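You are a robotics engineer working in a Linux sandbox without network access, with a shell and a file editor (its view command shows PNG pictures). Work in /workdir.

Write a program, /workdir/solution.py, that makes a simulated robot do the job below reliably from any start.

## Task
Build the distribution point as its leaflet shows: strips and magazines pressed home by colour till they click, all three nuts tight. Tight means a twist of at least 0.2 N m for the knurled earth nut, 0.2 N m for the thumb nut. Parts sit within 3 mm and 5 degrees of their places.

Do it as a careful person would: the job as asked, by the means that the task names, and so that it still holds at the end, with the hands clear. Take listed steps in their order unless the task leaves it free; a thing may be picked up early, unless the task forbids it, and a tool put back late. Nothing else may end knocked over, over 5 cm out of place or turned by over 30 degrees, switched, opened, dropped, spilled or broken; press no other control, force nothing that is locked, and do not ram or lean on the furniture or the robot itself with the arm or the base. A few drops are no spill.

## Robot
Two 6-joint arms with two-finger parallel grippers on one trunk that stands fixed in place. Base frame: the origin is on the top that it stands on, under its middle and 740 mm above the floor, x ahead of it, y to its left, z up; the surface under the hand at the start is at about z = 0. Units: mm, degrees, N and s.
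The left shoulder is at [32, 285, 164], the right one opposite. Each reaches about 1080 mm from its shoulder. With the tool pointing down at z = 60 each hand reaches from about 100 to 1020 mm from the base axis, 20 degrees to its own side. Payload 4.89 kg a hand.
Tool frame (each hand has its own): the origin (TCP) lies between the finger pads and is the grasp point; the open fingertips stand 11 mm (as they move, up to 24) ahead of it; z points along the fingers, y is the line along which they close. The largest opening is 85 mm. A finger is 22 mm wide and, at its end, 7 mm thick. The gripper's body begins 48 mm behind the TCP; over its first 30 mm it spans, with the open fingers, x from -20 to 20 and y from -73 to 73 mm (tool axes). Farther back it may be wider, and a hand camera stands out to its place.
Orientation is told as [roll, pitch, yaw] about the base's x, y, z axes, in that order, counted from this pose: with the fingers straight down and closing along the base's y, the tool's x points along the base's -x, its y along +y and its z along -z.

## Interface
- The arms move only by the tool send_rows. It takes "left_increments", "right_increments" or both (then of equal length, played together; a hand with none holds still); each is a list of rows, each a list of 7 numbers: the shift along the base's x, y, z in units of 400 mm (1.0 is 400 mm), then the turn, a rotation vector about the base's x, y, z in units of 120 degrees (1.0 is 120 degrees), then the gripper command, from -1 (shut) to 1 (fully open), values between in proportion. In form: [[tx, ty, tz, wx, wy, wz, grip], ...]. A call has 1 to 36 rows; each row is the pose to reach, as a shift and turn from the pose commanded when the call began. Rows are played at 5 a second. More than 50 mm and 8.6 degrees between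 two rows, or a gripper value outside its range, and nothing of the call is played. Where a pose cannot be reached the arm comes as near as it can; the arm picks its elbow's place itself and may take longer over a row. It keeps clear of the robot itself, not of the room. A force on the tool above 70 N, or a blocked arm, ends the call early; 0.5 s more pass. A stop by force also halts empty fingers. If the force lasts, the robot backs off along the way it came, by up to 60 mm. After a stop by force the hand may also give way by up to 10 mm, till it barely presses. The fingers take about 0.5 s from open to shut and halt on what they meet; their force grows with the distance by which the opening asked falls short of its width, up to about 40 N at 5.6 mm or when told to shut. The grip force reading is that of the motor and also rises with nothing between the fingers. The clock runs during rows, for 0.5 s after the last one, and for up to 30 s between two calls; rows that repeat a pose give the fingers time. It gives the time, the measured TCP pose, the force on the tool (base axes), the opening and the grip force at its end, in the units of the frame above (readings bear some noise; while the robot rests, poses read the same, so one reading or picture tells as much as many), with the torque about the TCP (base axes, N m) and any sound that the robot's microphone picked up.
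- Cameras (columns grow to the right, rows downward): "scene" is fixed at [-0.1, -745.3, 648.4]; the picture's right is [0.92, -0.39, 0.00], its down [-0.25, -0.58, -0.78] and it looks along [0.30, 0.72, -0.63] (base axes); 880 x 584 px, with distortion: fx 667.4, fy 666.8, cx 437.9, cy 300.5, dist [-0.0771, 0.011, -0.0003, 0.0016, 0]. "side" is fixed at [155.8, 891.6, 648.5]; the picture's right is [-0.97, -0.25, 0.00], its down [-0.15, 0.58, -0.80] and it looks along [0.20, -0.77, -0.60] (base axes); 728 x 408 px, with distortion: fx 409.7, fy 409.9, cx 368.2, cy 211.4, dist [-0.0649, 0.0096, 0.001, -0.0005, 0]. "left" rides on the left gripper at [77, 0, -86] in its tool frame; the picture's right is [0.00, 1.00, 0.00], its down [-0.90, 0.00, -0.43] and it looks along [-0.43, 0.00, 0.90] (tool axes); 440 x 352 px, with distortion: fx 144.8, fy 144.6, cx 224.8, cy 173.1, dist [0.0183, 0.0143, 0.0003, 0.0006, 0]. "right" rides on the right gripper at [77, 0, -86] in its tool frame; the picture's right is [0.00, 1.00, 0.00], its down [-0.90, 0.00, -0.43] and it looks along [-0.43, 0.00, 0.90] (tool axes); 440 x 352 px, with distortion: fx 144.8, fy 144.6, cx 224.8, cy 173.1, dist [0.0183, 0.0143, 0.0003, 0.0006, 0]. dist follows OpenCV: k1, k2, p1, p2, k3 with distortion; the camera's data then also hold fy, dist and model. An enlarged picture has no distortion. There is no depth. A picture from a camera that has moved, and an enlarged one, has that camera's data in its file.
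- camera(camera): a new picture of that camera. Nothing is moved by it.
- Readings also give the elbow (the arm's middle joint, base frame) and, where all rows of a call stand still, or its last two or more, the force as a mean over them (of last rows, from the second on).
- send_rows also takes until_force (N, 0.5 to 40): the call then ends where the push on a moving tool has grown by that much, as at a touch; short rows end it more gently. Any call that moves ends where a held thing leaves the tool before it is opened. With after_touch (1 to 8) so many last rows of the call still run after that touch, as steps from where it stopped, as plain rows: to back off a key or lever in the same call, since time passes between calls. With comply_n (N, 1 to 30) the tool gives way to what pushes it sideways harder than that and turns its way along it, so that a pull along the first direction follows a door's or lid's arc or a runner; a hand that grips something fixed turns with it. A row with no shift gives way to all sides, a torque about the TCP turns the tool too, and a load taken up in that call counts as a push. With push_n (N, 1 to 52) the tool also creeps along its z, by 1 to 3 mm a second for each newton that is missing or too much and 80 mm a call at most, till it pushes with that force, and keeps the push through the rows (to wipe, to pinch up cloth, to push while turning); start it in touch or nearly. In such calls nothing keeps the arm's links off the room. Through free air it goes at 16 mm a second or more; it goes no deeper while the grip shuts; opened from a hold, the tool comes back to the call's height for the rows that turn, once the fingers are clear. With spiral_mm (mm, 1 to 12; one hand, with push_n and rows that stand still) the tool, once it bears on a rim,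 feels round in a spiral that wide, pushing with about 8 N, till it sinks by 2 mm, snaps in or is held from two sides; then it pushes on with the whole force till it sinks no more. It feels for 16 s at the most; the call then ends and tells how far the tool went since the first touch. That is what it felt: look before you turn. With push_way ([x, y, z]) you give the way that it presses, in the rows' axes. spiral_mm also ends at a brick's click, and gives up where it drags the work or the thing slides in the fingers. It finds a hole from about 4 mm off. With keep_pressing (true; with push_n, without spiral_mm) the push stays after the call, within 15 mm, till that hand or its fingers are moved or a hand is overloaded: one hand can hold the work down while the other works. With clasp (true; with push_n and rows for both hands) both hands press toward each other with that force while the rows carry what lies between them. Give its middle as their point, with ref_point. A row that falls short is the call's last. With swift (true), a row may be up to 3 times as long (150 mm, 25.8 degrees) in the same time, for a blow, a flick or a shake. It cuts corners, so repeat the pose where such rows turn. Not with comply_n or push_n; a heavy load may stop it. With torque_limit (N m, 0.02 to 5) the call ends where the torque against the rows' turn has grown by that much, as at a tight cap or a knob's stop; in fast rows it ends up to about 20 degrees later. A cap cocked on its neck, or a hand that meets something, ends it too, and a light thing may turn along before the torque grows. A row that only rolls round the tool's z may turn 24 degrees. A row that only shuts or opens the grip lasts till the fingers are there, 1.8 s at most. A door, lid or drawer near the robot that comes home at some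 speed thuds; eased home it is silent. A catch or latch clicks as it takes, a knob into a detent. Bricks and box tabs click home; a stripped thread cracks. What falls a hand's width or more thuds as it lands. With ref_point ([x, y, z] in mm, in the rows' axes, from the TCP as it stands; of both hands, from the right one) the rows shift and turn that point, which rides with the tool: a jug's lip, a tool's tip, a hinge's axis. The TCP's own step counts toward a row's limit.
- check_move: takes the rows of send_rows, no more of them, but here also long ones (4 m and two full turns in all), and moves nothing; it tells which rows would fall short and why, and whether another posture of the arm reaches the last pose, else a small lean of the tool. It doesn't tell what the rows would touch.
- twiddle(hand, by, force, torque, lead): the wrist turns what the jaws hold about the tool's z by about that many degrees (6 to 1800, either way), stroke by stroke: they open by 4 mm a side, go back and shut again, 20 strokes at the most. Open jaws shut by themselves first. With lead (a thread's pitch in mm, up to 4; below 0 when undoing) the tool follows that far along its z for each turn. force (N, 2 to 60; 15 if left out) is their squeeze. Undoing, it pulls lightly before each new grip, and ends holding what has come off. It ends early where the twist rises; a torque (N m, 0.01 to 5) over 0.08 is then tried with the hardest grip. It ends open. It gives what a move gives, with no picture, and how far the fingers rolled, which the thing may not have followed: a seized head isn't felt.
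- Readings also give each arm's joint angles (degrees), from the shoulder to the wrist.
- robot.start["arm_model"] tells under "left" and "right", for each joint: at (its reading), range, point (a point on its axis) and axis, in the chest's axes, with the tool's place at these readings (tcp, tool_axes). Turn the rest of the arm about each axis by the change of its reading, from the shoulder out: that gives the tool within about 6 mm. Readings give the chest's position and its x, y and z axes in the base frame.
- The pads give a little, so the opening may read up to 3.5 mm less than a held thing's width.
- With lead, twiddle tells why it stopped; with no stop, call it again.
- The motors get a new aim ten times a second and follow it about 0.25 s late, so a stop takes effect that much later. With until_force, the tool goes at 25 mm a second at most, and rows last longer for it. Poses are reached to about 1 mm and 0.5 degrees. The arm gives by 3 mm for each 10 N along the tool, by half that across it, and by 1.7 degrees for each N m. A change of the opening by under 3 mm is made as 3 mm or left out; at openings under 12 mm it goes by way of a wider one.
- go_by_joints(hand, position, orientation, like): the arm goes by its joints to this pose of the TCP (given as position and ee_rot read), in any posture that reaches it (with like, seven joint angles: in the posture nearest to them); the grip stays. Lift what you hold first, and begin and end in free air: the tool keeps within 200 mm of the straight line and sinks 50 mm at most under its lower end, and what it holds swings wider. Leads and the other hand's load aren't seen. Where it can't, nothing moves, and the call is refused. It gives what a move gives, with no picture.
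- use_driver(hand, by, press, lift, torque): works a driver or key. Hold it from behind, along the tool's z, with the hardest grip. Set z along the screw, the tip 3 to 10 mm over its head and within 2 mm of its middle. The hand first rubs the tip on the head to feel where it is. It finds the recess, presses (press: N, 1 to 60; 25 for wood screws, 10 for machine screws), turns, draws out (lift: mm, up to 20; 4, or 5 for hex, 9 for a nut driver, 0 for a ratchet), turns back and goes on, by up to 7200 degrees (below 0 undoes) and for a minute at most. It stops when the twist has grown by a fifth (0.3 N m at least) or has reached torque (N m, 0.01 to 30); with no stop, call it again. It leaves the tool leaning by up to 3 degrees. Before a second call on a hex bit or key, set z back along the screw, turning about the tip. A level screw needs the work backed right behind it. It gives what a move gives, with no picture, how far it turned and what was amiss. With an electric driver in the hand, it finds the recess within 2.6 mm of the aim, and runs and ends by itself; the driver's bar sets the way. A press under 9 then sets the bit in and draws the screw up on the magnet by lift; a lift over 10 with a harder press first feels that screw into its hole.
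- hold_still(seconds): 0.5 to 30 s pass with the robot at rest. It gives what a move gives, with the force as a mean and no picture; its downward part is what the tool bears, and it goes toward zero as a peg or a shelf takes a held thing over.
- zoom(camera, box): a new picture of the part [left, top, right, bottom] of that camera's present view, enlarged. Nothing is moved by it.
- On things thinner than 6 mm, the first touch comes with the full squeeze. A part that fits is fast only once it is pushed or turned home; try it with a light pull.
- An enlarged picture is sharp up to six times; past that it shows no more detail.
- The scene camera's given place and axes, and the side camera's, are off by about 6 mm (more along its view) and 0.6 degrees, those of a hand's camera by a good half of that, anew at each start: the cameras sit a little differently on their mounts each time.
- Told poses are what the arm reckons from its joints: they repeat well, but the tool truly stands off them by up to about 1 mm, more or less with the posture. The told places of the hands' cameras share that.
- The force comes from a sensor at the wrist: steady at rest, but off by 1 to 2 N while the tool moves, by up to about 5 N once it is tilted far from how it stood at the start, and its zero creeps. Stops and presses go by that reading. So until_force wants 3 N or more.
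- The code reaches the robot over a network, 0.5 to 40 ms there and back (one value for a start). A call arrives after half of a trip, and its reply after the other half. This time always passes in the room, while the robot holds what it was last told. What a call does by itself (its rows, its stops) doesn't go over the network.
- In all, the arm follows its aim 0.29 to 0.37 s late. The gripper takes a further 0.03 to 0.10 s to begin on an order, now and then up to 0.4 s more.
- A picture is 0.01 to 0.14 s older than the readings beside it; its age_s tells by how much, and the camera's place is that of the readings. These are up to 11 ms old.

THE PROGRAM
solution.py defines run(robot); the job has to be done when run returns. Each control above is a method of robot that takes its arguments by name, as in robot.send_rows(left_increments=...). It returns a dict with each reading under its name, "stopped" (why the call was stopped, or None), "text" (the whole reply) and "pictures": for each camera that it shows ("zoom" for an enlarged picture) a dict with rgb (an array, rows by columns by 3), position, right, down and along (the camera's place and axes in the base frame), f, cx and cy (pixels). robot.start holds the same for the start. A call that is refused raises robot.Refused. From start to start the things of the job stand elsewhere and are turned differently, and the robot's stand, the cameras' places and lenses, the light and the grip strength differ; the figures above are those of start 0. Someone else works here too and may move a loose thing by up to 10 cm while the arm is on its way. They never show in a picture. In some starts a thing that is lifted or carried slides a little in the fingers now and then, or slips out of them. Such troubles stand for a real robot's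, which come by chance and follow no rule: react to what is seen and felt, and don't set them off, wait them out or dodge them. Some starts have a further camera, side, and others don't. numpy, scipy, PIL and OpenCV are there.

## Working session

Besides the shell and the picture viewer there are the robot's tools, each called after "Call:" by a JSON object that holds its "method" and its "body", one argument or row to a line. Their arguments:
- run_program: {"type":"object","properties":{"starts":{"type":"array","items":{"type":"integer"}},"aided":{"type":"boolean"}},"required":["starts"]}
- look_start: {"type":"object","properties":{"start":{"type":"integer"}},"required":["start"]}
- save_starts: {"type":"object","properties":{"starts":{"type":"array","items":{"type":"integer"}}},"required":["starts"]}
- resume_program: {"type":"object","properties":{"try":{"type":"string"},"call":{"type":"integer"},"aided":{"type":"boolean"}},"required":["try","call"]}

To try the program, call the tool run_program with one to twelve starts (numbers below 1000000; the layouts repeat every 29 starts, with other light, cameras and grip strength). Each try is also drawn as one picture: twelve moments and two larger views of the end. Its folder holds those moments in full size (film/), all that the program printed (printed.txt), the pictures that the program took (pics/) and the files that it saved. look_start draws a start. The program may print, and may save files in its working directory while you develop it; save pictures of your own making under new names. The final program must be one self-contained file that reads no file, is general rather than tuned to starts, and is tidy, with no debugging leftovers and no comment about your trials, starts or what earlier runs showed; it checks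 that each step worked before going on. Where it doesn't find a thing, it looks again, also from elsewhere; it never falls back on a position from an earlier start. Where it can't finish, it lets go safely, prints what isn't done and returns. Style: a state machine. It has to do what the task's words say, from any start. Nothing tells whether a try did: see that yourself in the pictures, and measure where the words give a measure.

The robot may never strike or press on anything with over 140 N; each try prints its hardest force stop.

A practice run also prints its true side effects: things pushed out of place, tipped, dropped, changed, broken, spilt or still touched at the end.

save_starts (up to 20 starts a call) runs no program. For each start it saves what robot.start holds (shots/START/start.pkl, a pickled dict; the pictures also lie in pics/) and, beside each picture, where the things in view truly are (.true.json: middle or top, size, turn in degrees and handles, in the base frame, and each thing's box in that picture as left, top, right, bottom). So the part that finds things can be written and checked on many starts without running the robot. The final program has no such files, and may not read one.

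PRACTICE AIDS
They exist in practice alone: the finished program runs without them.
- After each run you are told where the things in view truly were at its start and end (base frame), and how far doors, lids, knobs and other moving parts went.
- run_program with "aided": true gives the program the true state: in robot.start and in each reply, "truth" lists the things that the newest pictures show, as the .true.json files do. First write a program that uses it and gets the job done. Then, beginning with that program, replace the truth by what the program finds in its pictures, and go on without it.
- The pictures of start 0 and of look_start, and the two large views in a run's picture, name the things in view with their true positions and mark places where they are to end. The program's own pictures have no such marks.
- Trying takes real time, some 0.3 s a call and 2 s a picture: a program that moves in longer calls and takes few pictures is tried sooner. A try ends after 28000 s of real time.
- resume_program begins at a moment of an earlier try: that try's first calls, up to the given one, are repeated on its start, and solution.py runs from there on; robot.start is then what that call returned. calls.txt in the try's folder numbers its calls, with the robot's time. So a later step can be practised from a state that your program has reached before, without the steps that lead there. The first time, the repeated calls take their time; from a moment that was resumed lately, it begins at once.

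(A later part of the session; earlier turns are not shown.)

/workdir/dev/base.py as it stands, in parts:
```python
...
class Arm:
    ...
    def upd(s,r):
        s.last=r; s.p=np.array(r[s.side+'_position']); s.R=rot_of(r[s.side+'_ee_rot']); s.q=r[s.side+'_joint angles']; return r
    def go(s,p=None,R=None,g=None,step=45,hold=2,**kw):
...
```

Call:
{"method": "run_program", "body": {
  "starts": [0]
}}

```text
start 0: the program ran to its end; ended at 84 s after 175 calls; force stops 0; side effects: none; picture: runs/006_start0/film.png
truly, at the start (base frame, mm): distribution case middle [280.0, 115.0, 49.0], turned -90.0 degrees; cable grommet middle [413.0, -28.0, 10.0], turned -111.0 degrees; cable grommet middle [428.0, -139.0, 10.0], turned -69.0 degrees; earth bar middle [351.0, -311.0, 6.0], turned -60.0 degrees; case cover middle [280.0, 391.0, 38.0], turned 147.0 degrees; terminal strip middle [329.0, -95.0, 16.0], turned -98.0 degrees; arrester magazine middle [201.0, -259.0, 14.0], turned 9.0 degrees; terminal strip middle [124.0, -95.0, 10.0], turned 31.0 degrees; arrester magazine middle [295.0, -198.0, 14.0], turned 12.0 degrees; terminal strip middle [254.0, -92.0, 16.0], turned -90.0 degrees; arrester magazine middle [250.0, -378.0, 11.0], turned 160.0 degrees; knurled earth nut middle [445.0, 23.0, 8.0], turned -93.0 degrees; thumb nut middle [445.0, 139.0, 8.0], turned 150.0 degrees; thumb nut middle [420.0, 85.0, 8.0], turned -108.0 degrees; distribution point leaflet middle [588.0, 117.0, 133.0], turned -90.0 degrees
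truly, at the end (base frame, mm): distribution case middle [280.0, 115.0, 49.0], turned -90.0 degrees; cable grommet middle [413.0, -28.0, 10.0], turned -111.0 degrees; cable grommet middle [428.0, -139.0, 10.0], turned -69.0 degrees; earth bar middle [351.0, -311.0, 6.0], turned -60.0 degrees; case cover middle [280.0, 391.0, 38.0], turned 147.0 degrees; terminal strip middle [329.0, -95.0, 16.0], turned -98.0 degrees; arrester magazine middle [201.0, -259.0, 14.0], turned 9.0 degrees; terminal strip middle [124.0, -95.0, 10.0], turned 31.0 degrees; arrester magazine middle [295.0, -198.0, 14.0], turned 12.0 degrees; terminal strip middle [254.0, -92.0, 16.0], turned -90.0 degrees; arrester magazine middle [250.0, -378.0, 11.0], turned 160.0 degrees; knurled earth nut middle [445.0, 23.0, 8.0], turned -93.0 degrees; thumb nut middle [445.0, 139.0, 8.0], turned 150.0 degrees; thumb nut middle [420.0, 85.0, 8.0], turned -108.0 degrees; distribution point leaflet middle [588.0, 117.0, 133.0], turned -90.0 degrees
.9, -51.6] 85.3
left go [280.   75.5 178.5] err [-0.6  0.7  0.2] [0. 0. 0.] rows 3 t 47.0 real 2.5 None [38.2, -9.8, 0.0, 124.3, 114.6, 89.9, -51.6] 85.3
left go [279.4  76.2 200. ] err [ 0.7 -0.3 -0.7] [-0.   0.1 -0. ] rows 3 t 48.9 real 1.7 None [38.2, -11.1, 0.0, 122.0, 111.1, 89.9, -51.6] 85.3
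left go [252.1  87.1 200. ] err [-0.5 -0.7 -0.1] [-0.14 -0.28 -0.  ] rows 8 t 51.2 real 2.7 None [39.8, -14.9, 0.0, 124.7, 110.2, 90.1, -95.3] 85.3
left go [252.1  87.1 178.5] err [0.1 0.3 0. ] [0. 0. 0.] rows 3 t 52.5 real 2.5 None [39.6, -13.7, 0.0, 127.2, 113.8, 90.1, -95.4] 85.3
left go [300. 115. 300.] err [0.6 0.4 0.5] [ 0.28 -0.    0.  ] rows 5 t 55.0 real 2.4 None [31.7, -17.4, 0.0, 111.4, 94.2, 90.2, -103.3] 85.3
left go [350.   0. 250.] err [-0.4 -0.3 -0.6] [ 0.2  0.1 -0.2] rows 19 t 59.5 real 5.4 None [40.2, 1.8, 0.0, 102.5, 104.2, 90.1, 40.0] 85.3
left go [ 3.496e+02 -3.000e-01  2.494e+02] err [0.  0.  0.1] [0. 0. 0.] rows 4 t 61.0 real 2.7 None [40.2, 1.8, 0.0, 102.5, 104.2, 90.1, 40.0] 85.3
left go [ 3.496e+02 -3.000e-01  2.495e+02] err [ 0.   0.  -0.1] [0. 0. 0.] rows 4 t 63.3 real 2.2 None [40.2, 1.8, 0.0, 102.5, 104.2, 90.1, 40.0] 55.2
left go [ 3.496e+02 -3.000e-01  2.494e+02] err [0.2 0.2 0.4] [0. 0. 0.] rows 4 t 65.4 real 2.2 None [40.2, 1.8, 0.0, 102.4, 104.1, 90.1, 40.0] 34.4
left go [ 3.498e+02 -1.000e-01  2.498e+02] err [ 0.   0.  -0.1] [0. 0. 0.] rows 4 t 67.5 real 1.9 None [40.2, 1.8, 0.0, 102.5, 104.1, 90.1, 40.0] 21.2
left go [ 3.498e+02 -1.000e-01  2.497e+02] err [0. 0. 0.] [0. 0. 0.] rows 4 t 69.6 real 2.4 None [40.2, 1.8, 0.0, 102.5, 104.1, 90.1, 40.0] 0.0
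left go [ 3.498e+02 -1.000e-01  2.497e+02] err [0. 0. 0.] [0. 0. 0.] rows 3 t 71.5 real 1.7 None [40.2, 1.8, 0.0, 102.5, 104.1, 90.1, 40.0] 30.0
left go [350.   0. 250.] err [-0.4 -0.  -0.2] [-0.3 -0.1  0.1] rows 3 t 72.8 real 2.5 None [40.1, 1.5, 0.0, 102.9, 104.6, 89.8, 40.2] 30.0
right go [ 430. -300.  300.] err [ 0.5  0.2 -0.3] [0. 0. 0.] rows 4 t 74.3 real 1.8 None [-2.2, -17.2, 0.0, 111.3, 94.2, 89.9, -2.2] 85.3
right go [ 350. -200.  330.] err [-0.4 -0.9  0.8] [ 0.3   0.03 -0.01] rows 16 t 78.2 real 5.4 None [-29.2, -26.7, 0.0, 124.1, 43.6, 34.8, -149.0] 85.3
left go [349.6  -0.  249.8] err [ 0.  -0.2  0.2] [-0.  -0.1 -0.1] rows 14 t 81.8 real 4.7 None [40.3, 1.7, 0.0, 102.6, 104.3, 90.1, 130.2] 30.0
left go [ 3.496e+02 -2.000e-01  2.500e+02] err [ 0.   0.  -0.1] [0. 0. 0.] rows 4 t 83.9 real 2.2 None [40.3, 1.7, 0.0, 102.6, 104.3, 90.1, 130.1] 85.3
real 182.92545819282532
```

```bash
cd /workdir; cat runs/006_start0/printed.txt
```

```text
left go [400. 150. 330.] err [-0.2  0.5 -0.2] [ 0.  -0.1  0. ] rows 6 t 1.9 real 1.4 None [20.4, -10.8, 0.0, 102.3, 91.5, 90.0, 20.5] 85.3
left go [319.5 115.  329.8] err [ 0.3  0.2 -0.6] [0.  0.  0.1] rows 4 t 3.4 real 1.1 None [30.0, -15.7, 0.0, 105.9, 90.3, 90.0, 30.1] 85.3
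left go [319.5 115.  178.5] err [-0.4 -0.8  0.9] [0. 0. 0.] rows 6 t 5.3 real 1.5 None [30.2, -10.9, 0.0, 125.0, 114.2, 90.0, 30.2] 85.3
left go [319.1 114.2 200. ] err [-0.1  0.2 -0.4] [0. 0. 0.] rows 3 t 7.3 real 1.4 None [30.2, -12.2, 0.0, 122.8, 110.6, 90.0, 30.2] 85.3
left go [219.7 115.  200. ] err [ 0.6 -0.6  0.6] [-0.   0.2  0.1] rows 7 t 9.4 real 2.2 None [60.0, -22.3, 0.0, 141.5, 138.4, 119.6, 54.9] 85.3
left go [219.7 115.  171.9] err [-0.7  1.  -0.7] [0. 0. 0.] rows 3 t 10.7 real 1.3 None [60.0, -19.2, 0.0, 144.8, 144.8, 119.6, 54.9] 85.3
left go [219. 116. 200.] err [-0.2  0.1  0.6] [0. 0. 0.] rows 3 t 12.6 real 1.2 None [60.0, -22.7, 0.0, 141.6, 138.1, 119.6, 54.9] 85.3
left go [263.8  86.9 200. ] err [ 0.5 -0.8 -0.7] [ 0.17 -0.31 -0.18] rows 10 t 15.3 real 2.4 None [52.9, -4.2, 0.0, 117.0, 102.6, 113.3, 114.9] 85.3
left go [263.8  86.9 180.1] err [-0.3  0.6  0.6] [0. 0. 0.] rows 3 t 16.6 real 1.8 None [52.9, -3.2, 0.0, 119.1, 105.7, 113.3, 114.8] 85.3
left go [263.5  87.5 200. ] err [ 0.   0.2 -0.1] [0. 0. 0.] rows 3 t 18.7 real 2.3 None [52.9, -4.4, 0.0, 117.2, 102.5, 113.3, 114.8] 85.3
left go [280.  154.5 200. ] err [-0.1 -0.8 -0.2] [-0.2  0.  -0.1] rows 7 t 20.8 real 3.3 None [27.5, -21.6, 0.0, 129.0, 107.6, 89.9, 117.5] 85.3
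left go [280.  154.5 178.5] err [0.3 0.  0.2] [ 0.1 -0.1  0. ] rows 3 t 22.1 real 2.1 None [27.4, -20.4, 0.0, 131.6, 111.3, 89.9, 117.3] 85.3
left go [280.3 154.5 200. ] err [-0.1  0.3 -0.4] [0. 0. 0.] rows 3 t 24.1 real 1.9 None [27.4, -21.7, 0.0, 129.1, 107.5, 89.9, 117.3] 85.3
left go [280.   54.7 200. ] err [ 0.  -0.  -0.3] [-0.1   0.08  0.26] rows 7 t 26.1 real 2.6 None [52.2, 10.6, 0.0, 99.6, 81.2, 110.3, 147.7] 85.3
left go [280.   54.7 171.9] err [ 0.5 -0.   0.3] [-0.1 -0.  -0. ] rows 3 t 27.4 real 1.9 None [52.2, 12.0, 0.0, 102.2, 85.2, 110.3, 147.7] 85.3
left go [280.5  54.7 200. ] err [-0.1 -0.3  0.5] [0. 0. 0.] rows 3 t 29.3 real 1.5 None [52.2, 10.5, 0.0, 99.5, 81.1, 110.3, 147.7] 85.3
left go [418.3 115.  200. ] err [-0.3  0.5 -0.7] [-0.16 -0.2   0.01] rows 16 t 33.2 real 4.5 None [18.2, 15.0, 0.0, 93.0, 74.6, 79.7, 15.0] 85.3
left go [418.3 115.  153.5] err [0.1 0.3 0.6] [ 0.08 -0.   -0.06] rows 4 t 34.7 real 2.4 None [18.2, 17.3, 0.0, 97.1, 81.0, 79.7, 15.0] 85.3
left go [418.4 115.3 200. ] err [-0.1  0.  -0.4] [0. 0. 0.] rows 4 t 36.5 real 1.9 None [18.2, 15.1, 0.0, 92.9, 74.6, 79.7, 15.0] 85.3
left go [280.  175.3 200. ] err [-0.1 -0.5 -0.3] [-0.1  -0.25 -0.13] rows 16 t 40.4 real 3.7 None [-7.6, -41.2, 0.0, 142.5, 96.1, 55.3, -99.4] 85.3
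left go [280.  175.3 171.9] err [0.4 0.  0.8] [ 0.1   0.08 -0.06] rows 3 t 41.7 real 2.2 None [-7.6, -39.7, 0.0, 146.1, 101.3, 55.3, -99.4] 85.3
left go [280.4 175.3 200. ] err [-0.5 -0.3 -0.5] [0. 0. 0.] rows 3 t 43.6 real 1.5 None [-7.5, -41.2, 0.0, 142.5, 96.2, 55.3, -99.4] 85.3
left go [280.   75.5 200. ] err [0.3 0.3 0.4] [-0.2 -0.1  0.3] rows 7 t 45.7 real 2.4 None [38.2, -11.0, 0.0, 121.8, 110.9, 89.9, -51.6] 85.3
left go [280.   75.5 178.5] err [-0.6  0.7  0.2] [0. 0. 0.] rows 3 t 47.0 real 2.5 None [38.2, -9.8, 0.0, 124.3, 114.6, 89.9, -51.6] 85.3
left go [279.4  76.2 200. ] err [ 0.7 -0.3 -0.7] [-0.   0.1 -0. ] rows 3 t 48.9 real 1.7 None [38.2, -11.1, 0.0, 122.0, 111.1, 89.9, -51.6] 85.3
left go [252.1  87.1 200. ] err [-0.5 -0.7 -0.1] [-0.14 -0.28 -0.  ] rows 8 t 51.2 real 2.7 None [39.8, -14.9, 0.0, 124.7, 110.2, 90.1, -95.3] 85.3
left go [252.1  87.1 178.5] err [0.1 0.3 0. ] [0. 0. 0.] rows 3 t 52.5 real 2.5 None [39.6, -13.7, 0.0, 127.2, 113.8, 90.1, -95.4] 85.3
left go [300. 115. 300.] err [0.6 0.4 0.5] [ 0.28 -0.    0.  ] rows 5 t 55.0 real 2.4 None [31.7, -17.4, 0.0, 111.4, 94.2, 90.2, -103.3] 85.3
left go [350.   0. 250.] err [-0.4 -0.3 -0.6] [ 0.2  0.1 -0.2] rows 19 t 59.5 real 5.4 None [40.2, 1.8, 0.0, 102.5, 104.2, 90.1, 40.0] 85.3
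left go [ 3.496e+02 -3.000e-01  2.494e+02] err [0.  0.  0.1] [0. 0. 0.] rows 4 t 61.0 real 2.7 None [40.2, 1.8, 0.0, 102.5, 104.2, 90.1, 40.0] 85.3
left go [ 3.496e+02 -3.000e-01  2.495e+02] err [ 0.   0.  -0.1] [0. 0. 0.] rows 4 t 63.3 real 2.2 None [40.2, 1.8, 0.0, 102.5, 104.2, 90.1, 40.0] 55.2
left go [ 3.496e+02 -3.000e-01  2.494e+02] err [0.2 0.2 0.4] [0. 0. 0.] rows 4 t 65.4 real 2.2 None [40.2, 1.8, 0.0, 102.4, 104.1, 90.1, 40.0] 34.4
left go [ 3.498e+02 -1.000e-01  2.498e+02] err [ 0.   0.  -0.1] [0. 0. 0.] rows 4 t 67.5 real 1.9 None [40.2, 1.8, 0.0, 102.5, 104.1, 90.1, 40.0] 21.2
left go [ 3.498e+02 -1.000e-01  2.497e+02] err [0. 0. 0.] [0. 0. 0.] rows 4 t 69.6 real 2.4 None [40.2, 1.8, 0.0, 102.5, 104.1, 90.1, 40.0] 0.0
left go [ 3.498e+02 -1.000e-01  2.497e+02] err [0. 0. 0.] [0. 0. 0.] rows 3 t 71.5 real 1.7 None [40.2, 1.8, 0.0, 102.5, 104.1, 90.1, 40.0] 30.0
left go [350.   0. 250.] err [-0.4 -0.  -0.2] [-0.3 -0.1  0.1] rows 3 t 72.8 real 2.5 None [40.1, 1.5, 0.0, 102.9, 104.6, 89.8, 40.2] 30.0
right go [ 430. -300.  300.] err [ 0.5  0.2 -0.3] [0. 0. 0.] rows 4 t 74.3 real 1.8 None [-2.2, -17.2, 0.0, 111.3, 94.2, 89.9, -2.2] 85.3
right go [ 350. -200.  330.] err [-0.4 -0.9  0.8] [ 0.3   0.03 -0.01] rows 16 t 78.2 real 5.4 None [-29.2, -26.7, 0.0, 124.1, 43.6, 34.8, -149.0] 85.3
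left go [349.6  -0.  249.8] err [ 0.  -0.2  0.2] [-0.  -0.1 -0.1] rows 14 t 81.8 real 4.7 None [40.3, 1.7, 0.0, 102.6, 104.3, 90.1, 130.2] 30.0
left go [ 3.496e+02 -2.000e-01  2.500e+02] err [ 0.   0.  -0.1] [0. 0. 0.] rows 4 t 83.9 real 2.2 None [40.3, 1.7, 0.0, 102.6, 104.3, 90.1, 130.1] 85.3
real 182.92545819282532
```

```bash
cd /workdir/runs/006_start0; python3 - <<'E'
import cv2,numpy as np,glob
for n in sorted(glob.glob('*.png')): print(n,cv2.imread(n).shape)
def ld(n,w=780,h=620,gam=0.6):
    i=cv2.imread(n+'.png'); k=min(w/i.shape[1],h/i.shape[0]); i=cv2.resize(i,None,fx=k,fy=k,interpolation=cv2.INTER_AREA); i=(255*(i/255.)**gam).astype(np.uint8); return cv2.copyMakeBorder(i,0,h-i.shape[0],0,w-i.shape[1],0)
ims=[ld(n) for n in ['gripA','gripB','gripC','fing-5']]
cv2.imwrite(f'/workdir/pics/a.png',np.vstack([np.hstack(ims[:2]),np.hstack(ims[2:])]))
E
```

```text
case0.png (1022, 1297, 3)
case1.png (1014, 1285, 3)
case2.png (1235, 1301, 3)
case3.png (1015, 1286, 3)
case4.png (1013, 1287, 3)
case5.png (687, 865, 3)
case6.png (1020, 1301, 3)
case7.png (1014, 1285, 3)
case8.png (1296, 1301, 3)
film.png (1000, 1280, 3)
fing+10.png (687, 1284, 3)
fing+3.png (686, 1288, 3)
fing-10.png (687, 1283, 3)
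fing-2.png (687, 1283, 3)
fing-5.png (687, 1283, 3)
gripA.png (693, 440, 3)
gripB.png (695, 440, 3)
gripC.png (694, 440, 3)
```

View /workdir/pics/a.png

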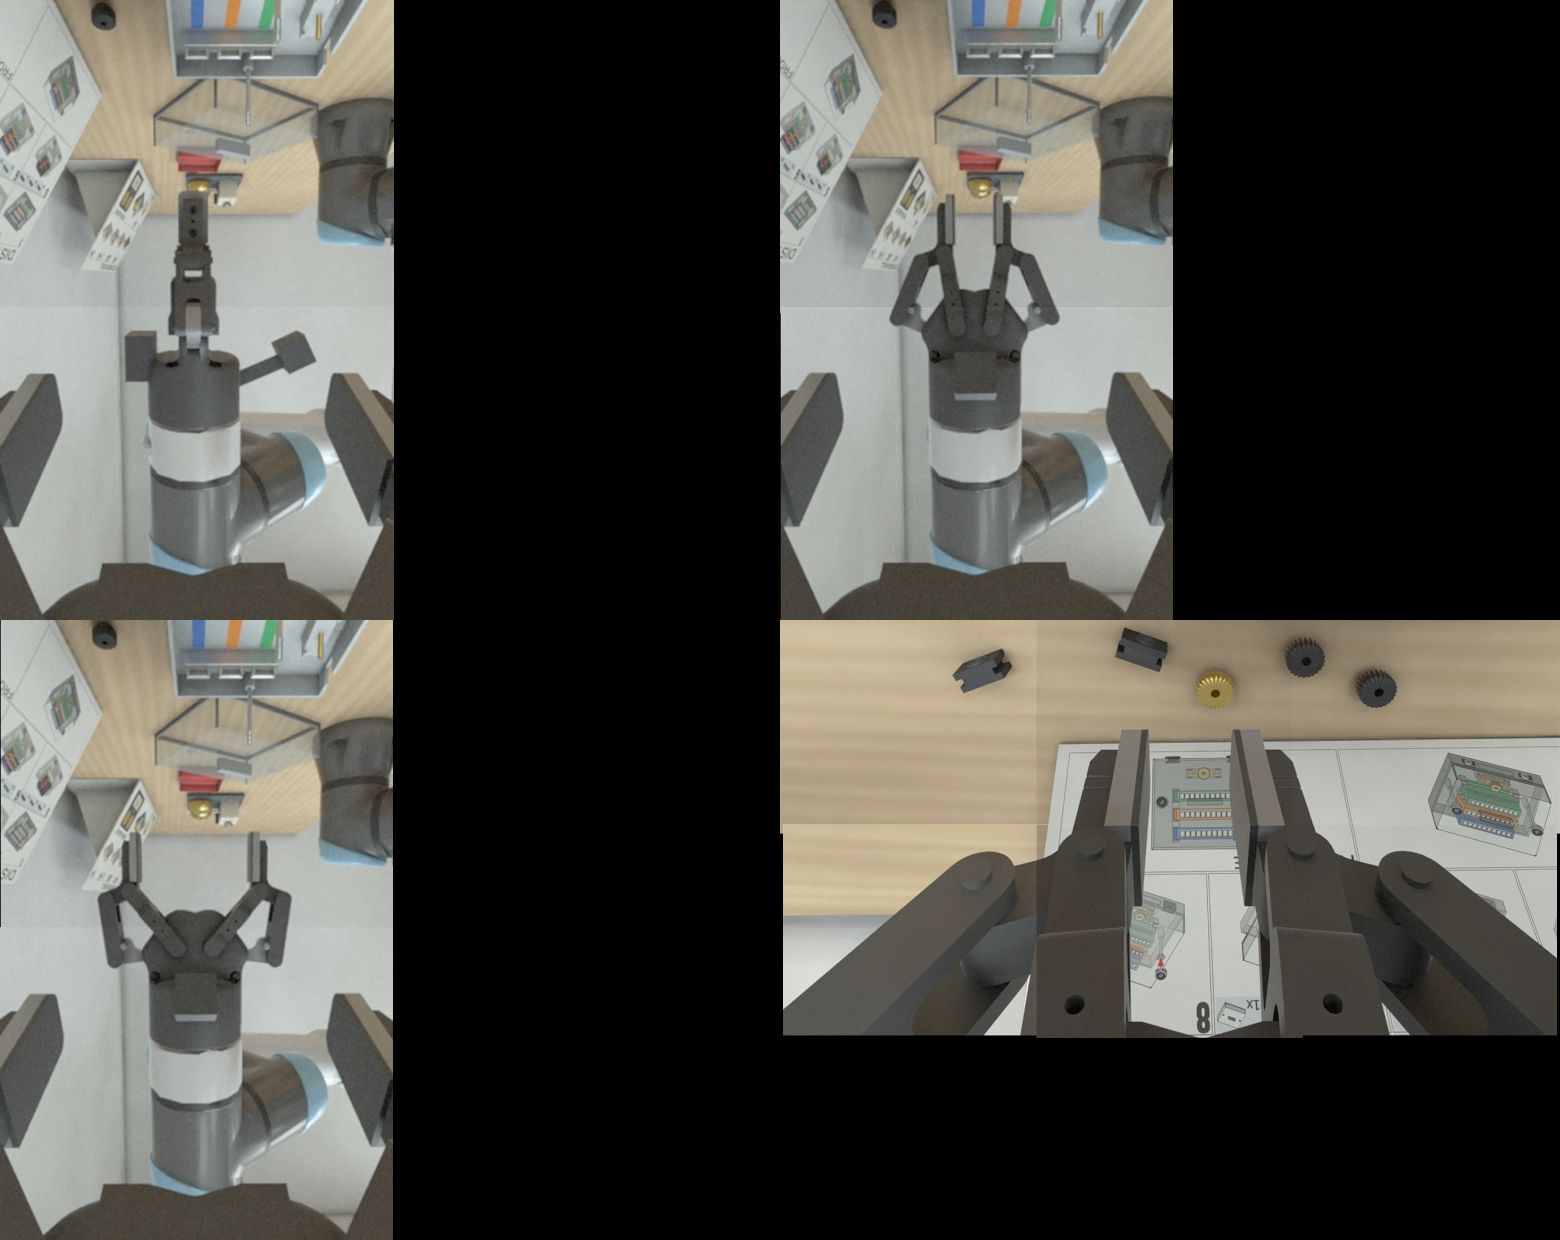

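View /workdir/runs/006_start0/case2.png

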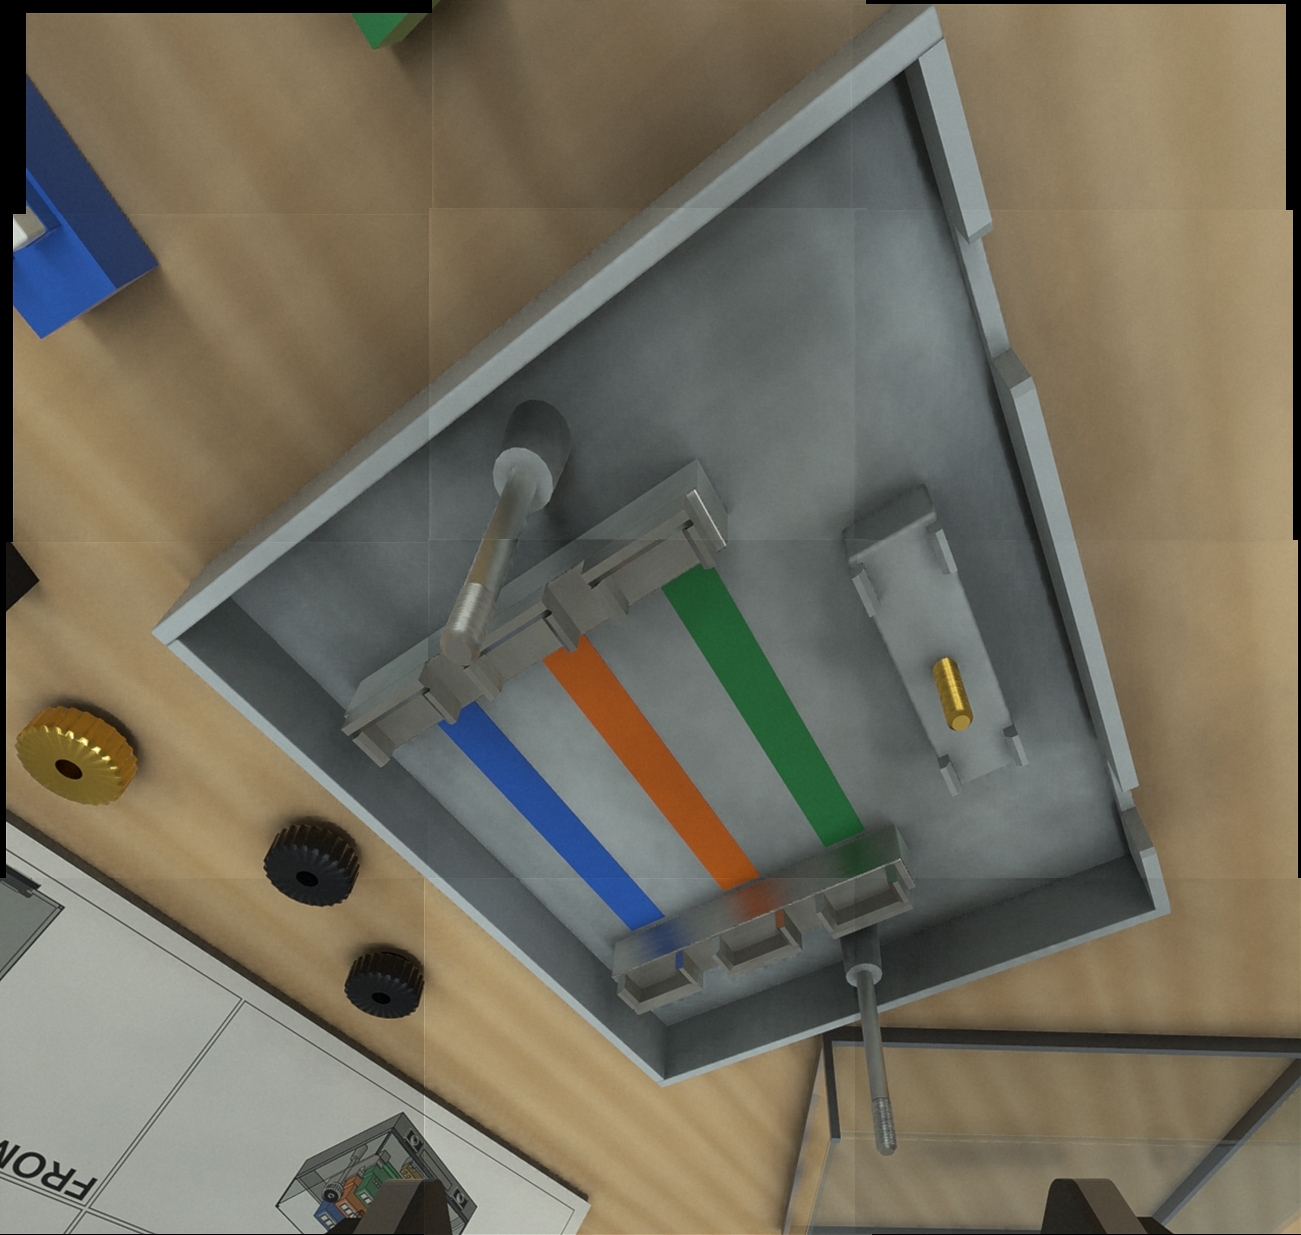

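```bash
cd /workdir; cat > dev/a_geom.py <<'E'
"""Builds the distribution point: earth bar and nut, grommets, strips, magazines, cover and thumb nuts.

The hand cameras are calibrated on the case, every thing is measured by fitting its edges to enlarged
pictures, and a state machine takes the parts through find, pick, turn over, fit and check.
Units are mm, degrees, N and s; poses are 4 x 4 matrices in the base frame unless named otherwise.
"""
import itertools
import math

import cv2
import numpy as np
from scipy.spatial.transform import Rotation

# ---------------------------------------------------------------------------------------------- geometry

X, Y, Z = np.eye(3)


def pose(rot=None, at=(0, 0, 0)):
    out = np.eye(4)
    if rot is not None:
        out[:3, :3] = rot
    out[:3, 3] = at
    return out


def shift(x=0.0, y=0.0, z=0.0):
    return pose(at=(x, y, z))


def rotvec_matrix(radians):
    return cv2.Rodrigues(np.asarray(radians, float))[0]


def turn(axis, degrees):
    return pose(rotvec_matrix(np.asarray(axis, float) * math.radians(degrees)))


def inv(p):
    return pose(p[:3, :3].T, -p[:3, :3].T @ p[:3, 3])


def apply(p, points):
    return np.asarray(points, float) @ p[:3, :3].T + p[:3, 3]


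def unit(v):
    return v / np.maximum(np.linalg.norm(v, axis=-1, keepdims=True), 1e-12)


def rotvec_of(p):
    """The turn of a pose as a rotation vector in degrees."""
    return Rotation.from_matrix(p[:3, :3]).as_rotvec(degrees=True)


def from_twist(twist):
    """A pose from a shift and a rotation vector in degrees."""
    return pose(rotvec_matrix(np.radians(twist[3:])), twist[:3])


def to_twist(p):
    return np.concatenate([p[:3, 3], rotvec_of(p)])


def gap(a, b):
    """Distance and angle between two poses."""
    d = to_twist(inv(a) @ b)
    return np.linalg.norm(d[:3]), np.linalg.norm(d[3:])


def heading(p):
    return math.degrees(math.atan2(p[1, 0], p[0, 0]))


def on_table(x, y, yaw):
    return shift(x, y) @ turn(Z, yaw)


def wrap(degrees):
    return (degrees + 180.0) % 360.0 - 180.0


class Solid:
    """A rigid thing made of boxes and upright cylinders, with the edges that a picture of it shows."""

    def __init__(self, boxes=(), cylinders=(), rings=(), spacing=2.0):
        # boxes: (x0, x1, y0, y1, z0, z1, colour); cylinders: (x, y, radius, z0, z1, colour)
        # rings: (x, y, z, radius), circles drawn on a level face; a colour ending in "~" shows no sure edges
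        spans = np.array([b[:6] for b in boxes], float).reshape(-1, 3, 2)
        self.low, self.high = spans.min(2), spans.max(2)
        self.cylinders = np.array([c[:5] for c in cylinders], float).reshape(-1, 5)
        self.colours = [b[6] for b in boxes] + [c[5] for c in cylinders]
        self.spacing = spacing
        c = self.cylinders
        self.all_low = np.vstack([self.low, np.c_[c[:, :2] - c[:, 2:3], c[:, 3]]])
        self.all_high = np.vstack([self.high, np.c_[c[:, :2] + c[:, 2:3], c[:, 4]]])
        self.bounds = np.array([self.all_low.min(0), self.all_high.max(0)])
        self.corners = np.array(list(itertools.product(*self.bounds.T)))
        edges = list(self._box_edges()) + list(self._round_edges(rings))
        edges = np.vstack(edges) if edges else np.zeros((0, 9))
        self.points, self.tangents, self.outward = edges[:, :3], edges[:, 3:6], edges[:, 6:]

    def piece_at(self, points):
        """The index of the last piece that holds each point, or -1."""
        p = points[:, None]
        c = self.cylinders
        in_box = ((p > self.low) & (p < self.high)).all(2)
        in_cylinder = (np.hypot(p[..., 0] - c[:, 0], p[..., 1] - c[:, 1]) < c[:, 2]) \
            & (p[..., 2] > c[:, 3]) & (p[..., 2] < c[:, 4])
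        inside = np.hstack([in_box, in_cylinder])
        return np.where(inside.any(1), inside.shape[1] - 1 - inside[:, ::-1].argmax(1), -1)

    def _true_edges(self, points, tangents, first, second):
        """Keeps the points where the surface bends or changes its colour."""
        offsets = np.array([a * first + b * second for a, b in ((1, 1), (1, -1), (-1, -1), (-1, 1))])
        pieces = np.array([self.piece_at(points + 0.03 * o) for o in offsets])
        names = np.array(self.colours + [""])[pieces]
        filled = pieces >= 0
        kinds = np.array([len(set(n) - {""}) for n in names.T])
        count = filled.sum(0)
        keep = ((count == 1) | (count == 3) | ((count == 2) & (kinds == 2))) & ~np.char.endswith(names, "~").any(0)
        outward = unit((offsets * ~filled[..., None]).sum(0))
        return np.hstack([points, tangents, outward])[keep]

    def _box_edges(self):
        for low, high in zip(self.low, self.high):
            for axis in range(3):
                length = high[axis] - low[axis]
                if length < 2.5:
                    continue
                count = max(1, int(length / self.spacing))
                u, v = (axis + 1) % 3, (axis + 2) % 3
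                for a, b in itertools.product((low[u], high[u]), (low[v], high[v])):
                    points = np.zeros((count, 3))
                    points[:, axis] = low[axis] + (np.arange(count) + 0.5) * length / count
                    points[:, u], points[:, v] = a, b
                    along, first, second = (np.tile(np.eye(3)[k], (count, 1)) for k in (axis, u, v))
                    yield self._true_edges(points, along, first, second)

    def _round_edges(self, rings):
        circles = [(x, y, z, r, False) for x, y, r, z0, z1 in self.cylinders for z in (z0, z1)]
        for x, y, z, radius, drawn in circles + [(*ring, True) for ring in rings]:
            count = max(16, int(2 * math.pi * radius / self.spacing))
            angle = np.arange(count) * 2 * math.pi / count
            radial = np.c_[np.cos(angle), np.sin(angle), np.zeros(count)]
            points, tangents, up = (x, y, z) + radius * radial, np.cross(Z, radial), np.tile(Z, (count, 1))
            yield np.hstack([points, tangents, up]) if drawn else self._true_edges(points, tangents, radial, up)

    def edges_from(self, eye):
        """Edge points, their tangents and outward directions, with the outlines of cylinders seen from the eye."""
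        points, tangents, outward = [self.points], [self.tangents], [self.outward]
        for (x, y, radius, z0, z1), colour in zip(self.cylinders, self.colours[len(self.low):]):
            count = int((z1 - z0) / self.spacing)
            distance = math.hypot(eye[0] - x, eye[1] - y)
            if count < 2 or distance < 1.5 * radius or colour.endswith("~"):
                continue
            for sign in (1, -1):
                angle = math.atan2(eye[1] - y, eye[0] - x) + sign * math.acos(radius / distance)
                radial = np.array([math.cos(angle), math.sin(angle), 0.0])
                heights = z0 + (np.arange(count) + 0.5) * (z1 - z0) / count
                points.append((x, y, 0) + radius * radial + heights[:, None] * Z)
                tangents.append(np.tile(Z, (count, 1)))
                outward.append(np.tile(radial, (count, 1)))
        return np.vstack(points), np.vstack(tangents), np.vstack(outward)

    def first_hit(self, starts, ends, margin=0.0):
        """For each segment the piece that it meets first (or -1), and how far along it that is."""
        starts, ends = np.broadcast_arrays(starts, ends)
        way = ends - starts
        way = np.where(np.abs(way) < 1e-9, 1e-9, way)
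        a = (self.all_low - margin - starts[:, None]) / way[:, None]
        b = (self.all_high + margin - starts[:, None]) / way[:, None]
        enter, leave = np.minimum(a, b).max(2), np.maximum(a, b).min(2)
        if len(self.cylinders):
            offset = starts[:, None, :2] - self.cylinders[:, :2]
            square = (way[:, :2] ** 2).sum(1)[:, None]
            middle = -(offset * way[:, None, :2]).sum(2) / square
            spread = middle ** 2 - ((offset ** 2).sum(2) - (self.cylinders[:, 2] + margin) ** 2) / square
            half = np.where(spread > 0, np.sqrt(np.abs(spread)), -1e9)
            n = len(self.low)
            enter[:, n:] = np.maximum(enter[:, n:], middle - half)
            leave[:, n:] = np.minimum(leave[:, n:], middle + half)
        enter = np.where((enter < leave) & (leave > 0) & (enter < 1), enter, np.inf)
        depth = enter.min(1)
        return np.where(np.isfinite(depth), enter.argmin(1), -1), depth

    def distance(self, points):
        """How far each point is from the pieces' bounding boxes (below 0 inside)."""
        d = np.maximum(self.all_low - points[:, None], points[:, None] - self.all_high)
        return (np.linalg.norm(np.maximum(d, 0), axis=2) + np.minimum(d.max(2), 0)).min(1)


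def mirrored(boxes, x=False, y=False):
    """The boxes together with their mirror images."""
    boxes = list(boxes)
    if x:
        boxes += [(-b[1], -b[0], *b[2:]) for b in boxes]
    if y:
        boxes += [(b[0], b[1], -b[3], -b[2], *b[4:]) for b in boxes]
    return boxes

E
cat > dev/meas.py <<'E'
import sys,pickle,glob,json
sys.path.insert(0,'/workdir/dev')
from a_geom import *
from scipy.optimize import least_squares
class V:
    def __init__(s,p):
        s.rgb=p['rgb']; s.f,s.cx,s.cy=p['f'],p['cx'],p['cy']
        R=Rotation.from_matrix(np.c_[p['right'],p['down'],p['along']]).as_matrix()
        s.told=pose(R,p['position']); s.cam=s.told.copy()
        s.img=np.sqrt(s.rgb.astype(np.float32)+4)*16
    def project(s,P,cam=None):
        q=apply(inv(s.cam if cam is None else cam),P); return q[...,:2]/q[...,2:]*s.f+(s.cx,s.cy)
    def ray(s,u):
        u=np.atleast_2d(u); return np.c_[(u-(s.cx,s.cy))/s.f,np.ones(len(u))]@s.cam[:3,:3].T
    def hit(s,u,z):
        d=s.ray(u); return s.cam[:3,3]+d*((z-s.cam[2,3])/d[:,2:])
def match(v,solid,T,reach,others=()):
    eye=apply(inv(T),v.cam[:3,3]); P,D,O=solid.edges_from(eye)
    vis=solid.first_hit(P+0.1*O+0.1*unit(eye-P),eye)[0]<0
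    W=apply(T,P)
    for o,To in others: vis&=o.first_hit(apply(inv(To),W),apply(inv(To),v.cam[:3,3]),1.5)[0]<0
    u=v.project(W); t=unit(v.project(apply(T,P+0.1*D))-u); n=t[:,::-1]*(1,-1)
    h,w=v.rgb.shape[:2]; m=reach+3
    vis&=(u[:,0]>m)&(u[:,0]<w-m)&(u[:,1]>m)&(u[:,1]<h-m)
    P,D,u,t,n=P[vis],D[vis],u[vis],t[vis],n[vis]
    if len(P)==0: return P,D,u,n,np.zeros(0)
    s=np.arange(-reach-1,reach+1.01,0.5)
    prof=0
    for k in (-2,-1,0,1,2):
        g=(u[:,None]+s[None,:,None]*n[:,None]+k*t[:,None]).astype(np.float32)
        prof=prof+cv2.remap(v.img,g[...,0],g[...,1],cv2.INTER_CUBIC)/5
    d=np.linalg.norm(prof[:,3:]-prof[:,:-3],axis=2)/1.5; ss=(s[3:]+s[:-3])/2
    peak=(d[:,1:-1]>d[:,:-2])&(d[:,1:-1]>=d[:,2:])
    sc=np.where(peak,d[:,1:-1]*np.exp(-0.5*(ss[1:-1]/(0.6*reach))**2),0)
    i=sc.argmax(1)+1; r=np.arange(len(i)); a,b,c=d[r,i-1],d[r,i],d[r,i+1]
    off=ss[i]+0.5*0.5*(a-c)/np.minimum(a-2*b+c,-1e-6)
    ok=(sc.max(1)>0)&(b>3)
    return P[ok],D[ok],(u+off[:,None]*n)[ok],n[ok],b[ok]
def load(run,name): 
    return pickle.load(open(f'/workdir/runs/{run}/{name}.pkl','rb'))
def draw(v,solid,T,img=None,k=1,col=(255,0,255)):
    img=cv2.resize(v.rgb[:,:,::-1],None,fx=k,fy=k,interpolation=cv2.INTER_CUBIC) if img is None else img
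    eye=apply(inv(T),v.cam[:3,3]); P,D,O=solid.edges_from(eye)
    vis=solid.first_hit(P+0.1*O+0.1*unit(eye-P),eye)[0]<0
    for u in (v.project(apply(T,P[vis]))+0.5)*k-0.5:
        if 0<=u[0]<img.shape[1]-1 and 0<=u[1]<img.shape[0]-1: img[int(round(u[1])),int(round(u[0]))]=col
    return img
def ortho(v,T,x0,x1,y0,y1,z,res):
    xs=np.arange(x0,x1,res); ys=np.arange(y1,y0,-res); gx,gy=np.meshgrid(xs,ys)
    u=v.project(apply(T,np.stack([gx,gy,gx*0+z],-1))).astype(np.float32)
    return cv2.remap(v.rgb[:,:,::-1],u[...,0],u[...,1],cv2.INTER_CUBIC)
E
cat > dev/m1.py <<'E'
from meas import *
from scipy.optimize import least_squares
vs=[V(load('006_start0','case%d'%i)) for i in range(9)]
T=on_table(280,115,-90)
# stripe corners in all views
obs=[]
for k,v in enumerate(vs):
    hsv=cv2.cvtColor(v.rgb,cv2.COLOR_RGB2HSV)
    for ci,(lo,hi,y) in enumerate([(50,85,-12),(5,15,26),(100,120,64)]):
        m=((hsv[...,0]>=lo)&(hsv[...,0]<=hi)&(hsv[...,1]>170)).astype(np.uint8)
        n,lab,st,c=cv2.connectedComponentsWithStats(m)
        u=v.project(apply(T,[0,y,4]))
        j=min([j for j in range(1,n) if st[j,4]>1500],key=lambda j:np.linalg.norm(c[j]-u))
        yy,xx=np.nonzero(lab==j); P=apply(inv(T),v.hit(np.c_[xx,yy],4))
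        print(k,ci,np.percentile(P[:,:2],[0.5,99.5],axis=0).T.round(1).tolist(),end=' | ')
    print()
E
cd dev; python3 m1.py
```

```text
Traceback (most recent call last):
  File "/workdir/dev/m1.py", line 13, in <module>
    j=min([j for j in range(1,n) if st[j,4]>1500],key=lambda j:np.linalg.norm(c[j]-u))
ValueError: min() iterable argument is empty
```

```bash
cd /workdir/dev; cat > m2.py <<'E'
from meas import *
vs=[V(load('006_start0','case%d'%i)) for i in range(9)]
T=on_table(280,115,-90)
names='L W H wall floor sl sw y0 pitch'.split()
def build(p):
    L,W,H,wall,floor,sl,sw,y0,pitch=p
    b=mirrored([(L-wall,L,-W,W,0,H,'g')],x=True)+[(-L,L,W-wall,W,0,H,'g'),(-50,50,-W,-W+wall,0,H,'g'),(-L,L,-W,W,0,floor,'g')]
    b+=[(-sl,sl,y0+i*pitch-sw,y0+i*pitch+sw,floor-1,floor,'c%d'%i) for i in range(3)]
    b+=mirrored([(55,66,-26,78,0,28,'r~')],x=True)
    return Solid(b,spacing=3)
p=np.array([106,94,32,4,4,52,7,-12,38.])
S=build(p)
ims=[cv2.resize(draw(v,S,T),(650,520),interpolation=cv2.INTER_AREA) for v in vs[:1]]
v=vs[0]
im=v.rgb[:,:,::-1].copy()
eye=apply(inv(T),v.cam[:3,3]); P,D,O=S.edges_from(eye); vis=S.first_hit(P+0.1*O+0.1*unit(eye-P),eye)[0]<0
for u in v.project(apply(T,P[vis])): cv2.circle(im,(int(u[0]),int(u[1])),2,(255,0,255),-1)
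cv2.imwrite('../pics/a.png',im)
E
python3 m2.py
```

```text
(no output)
```

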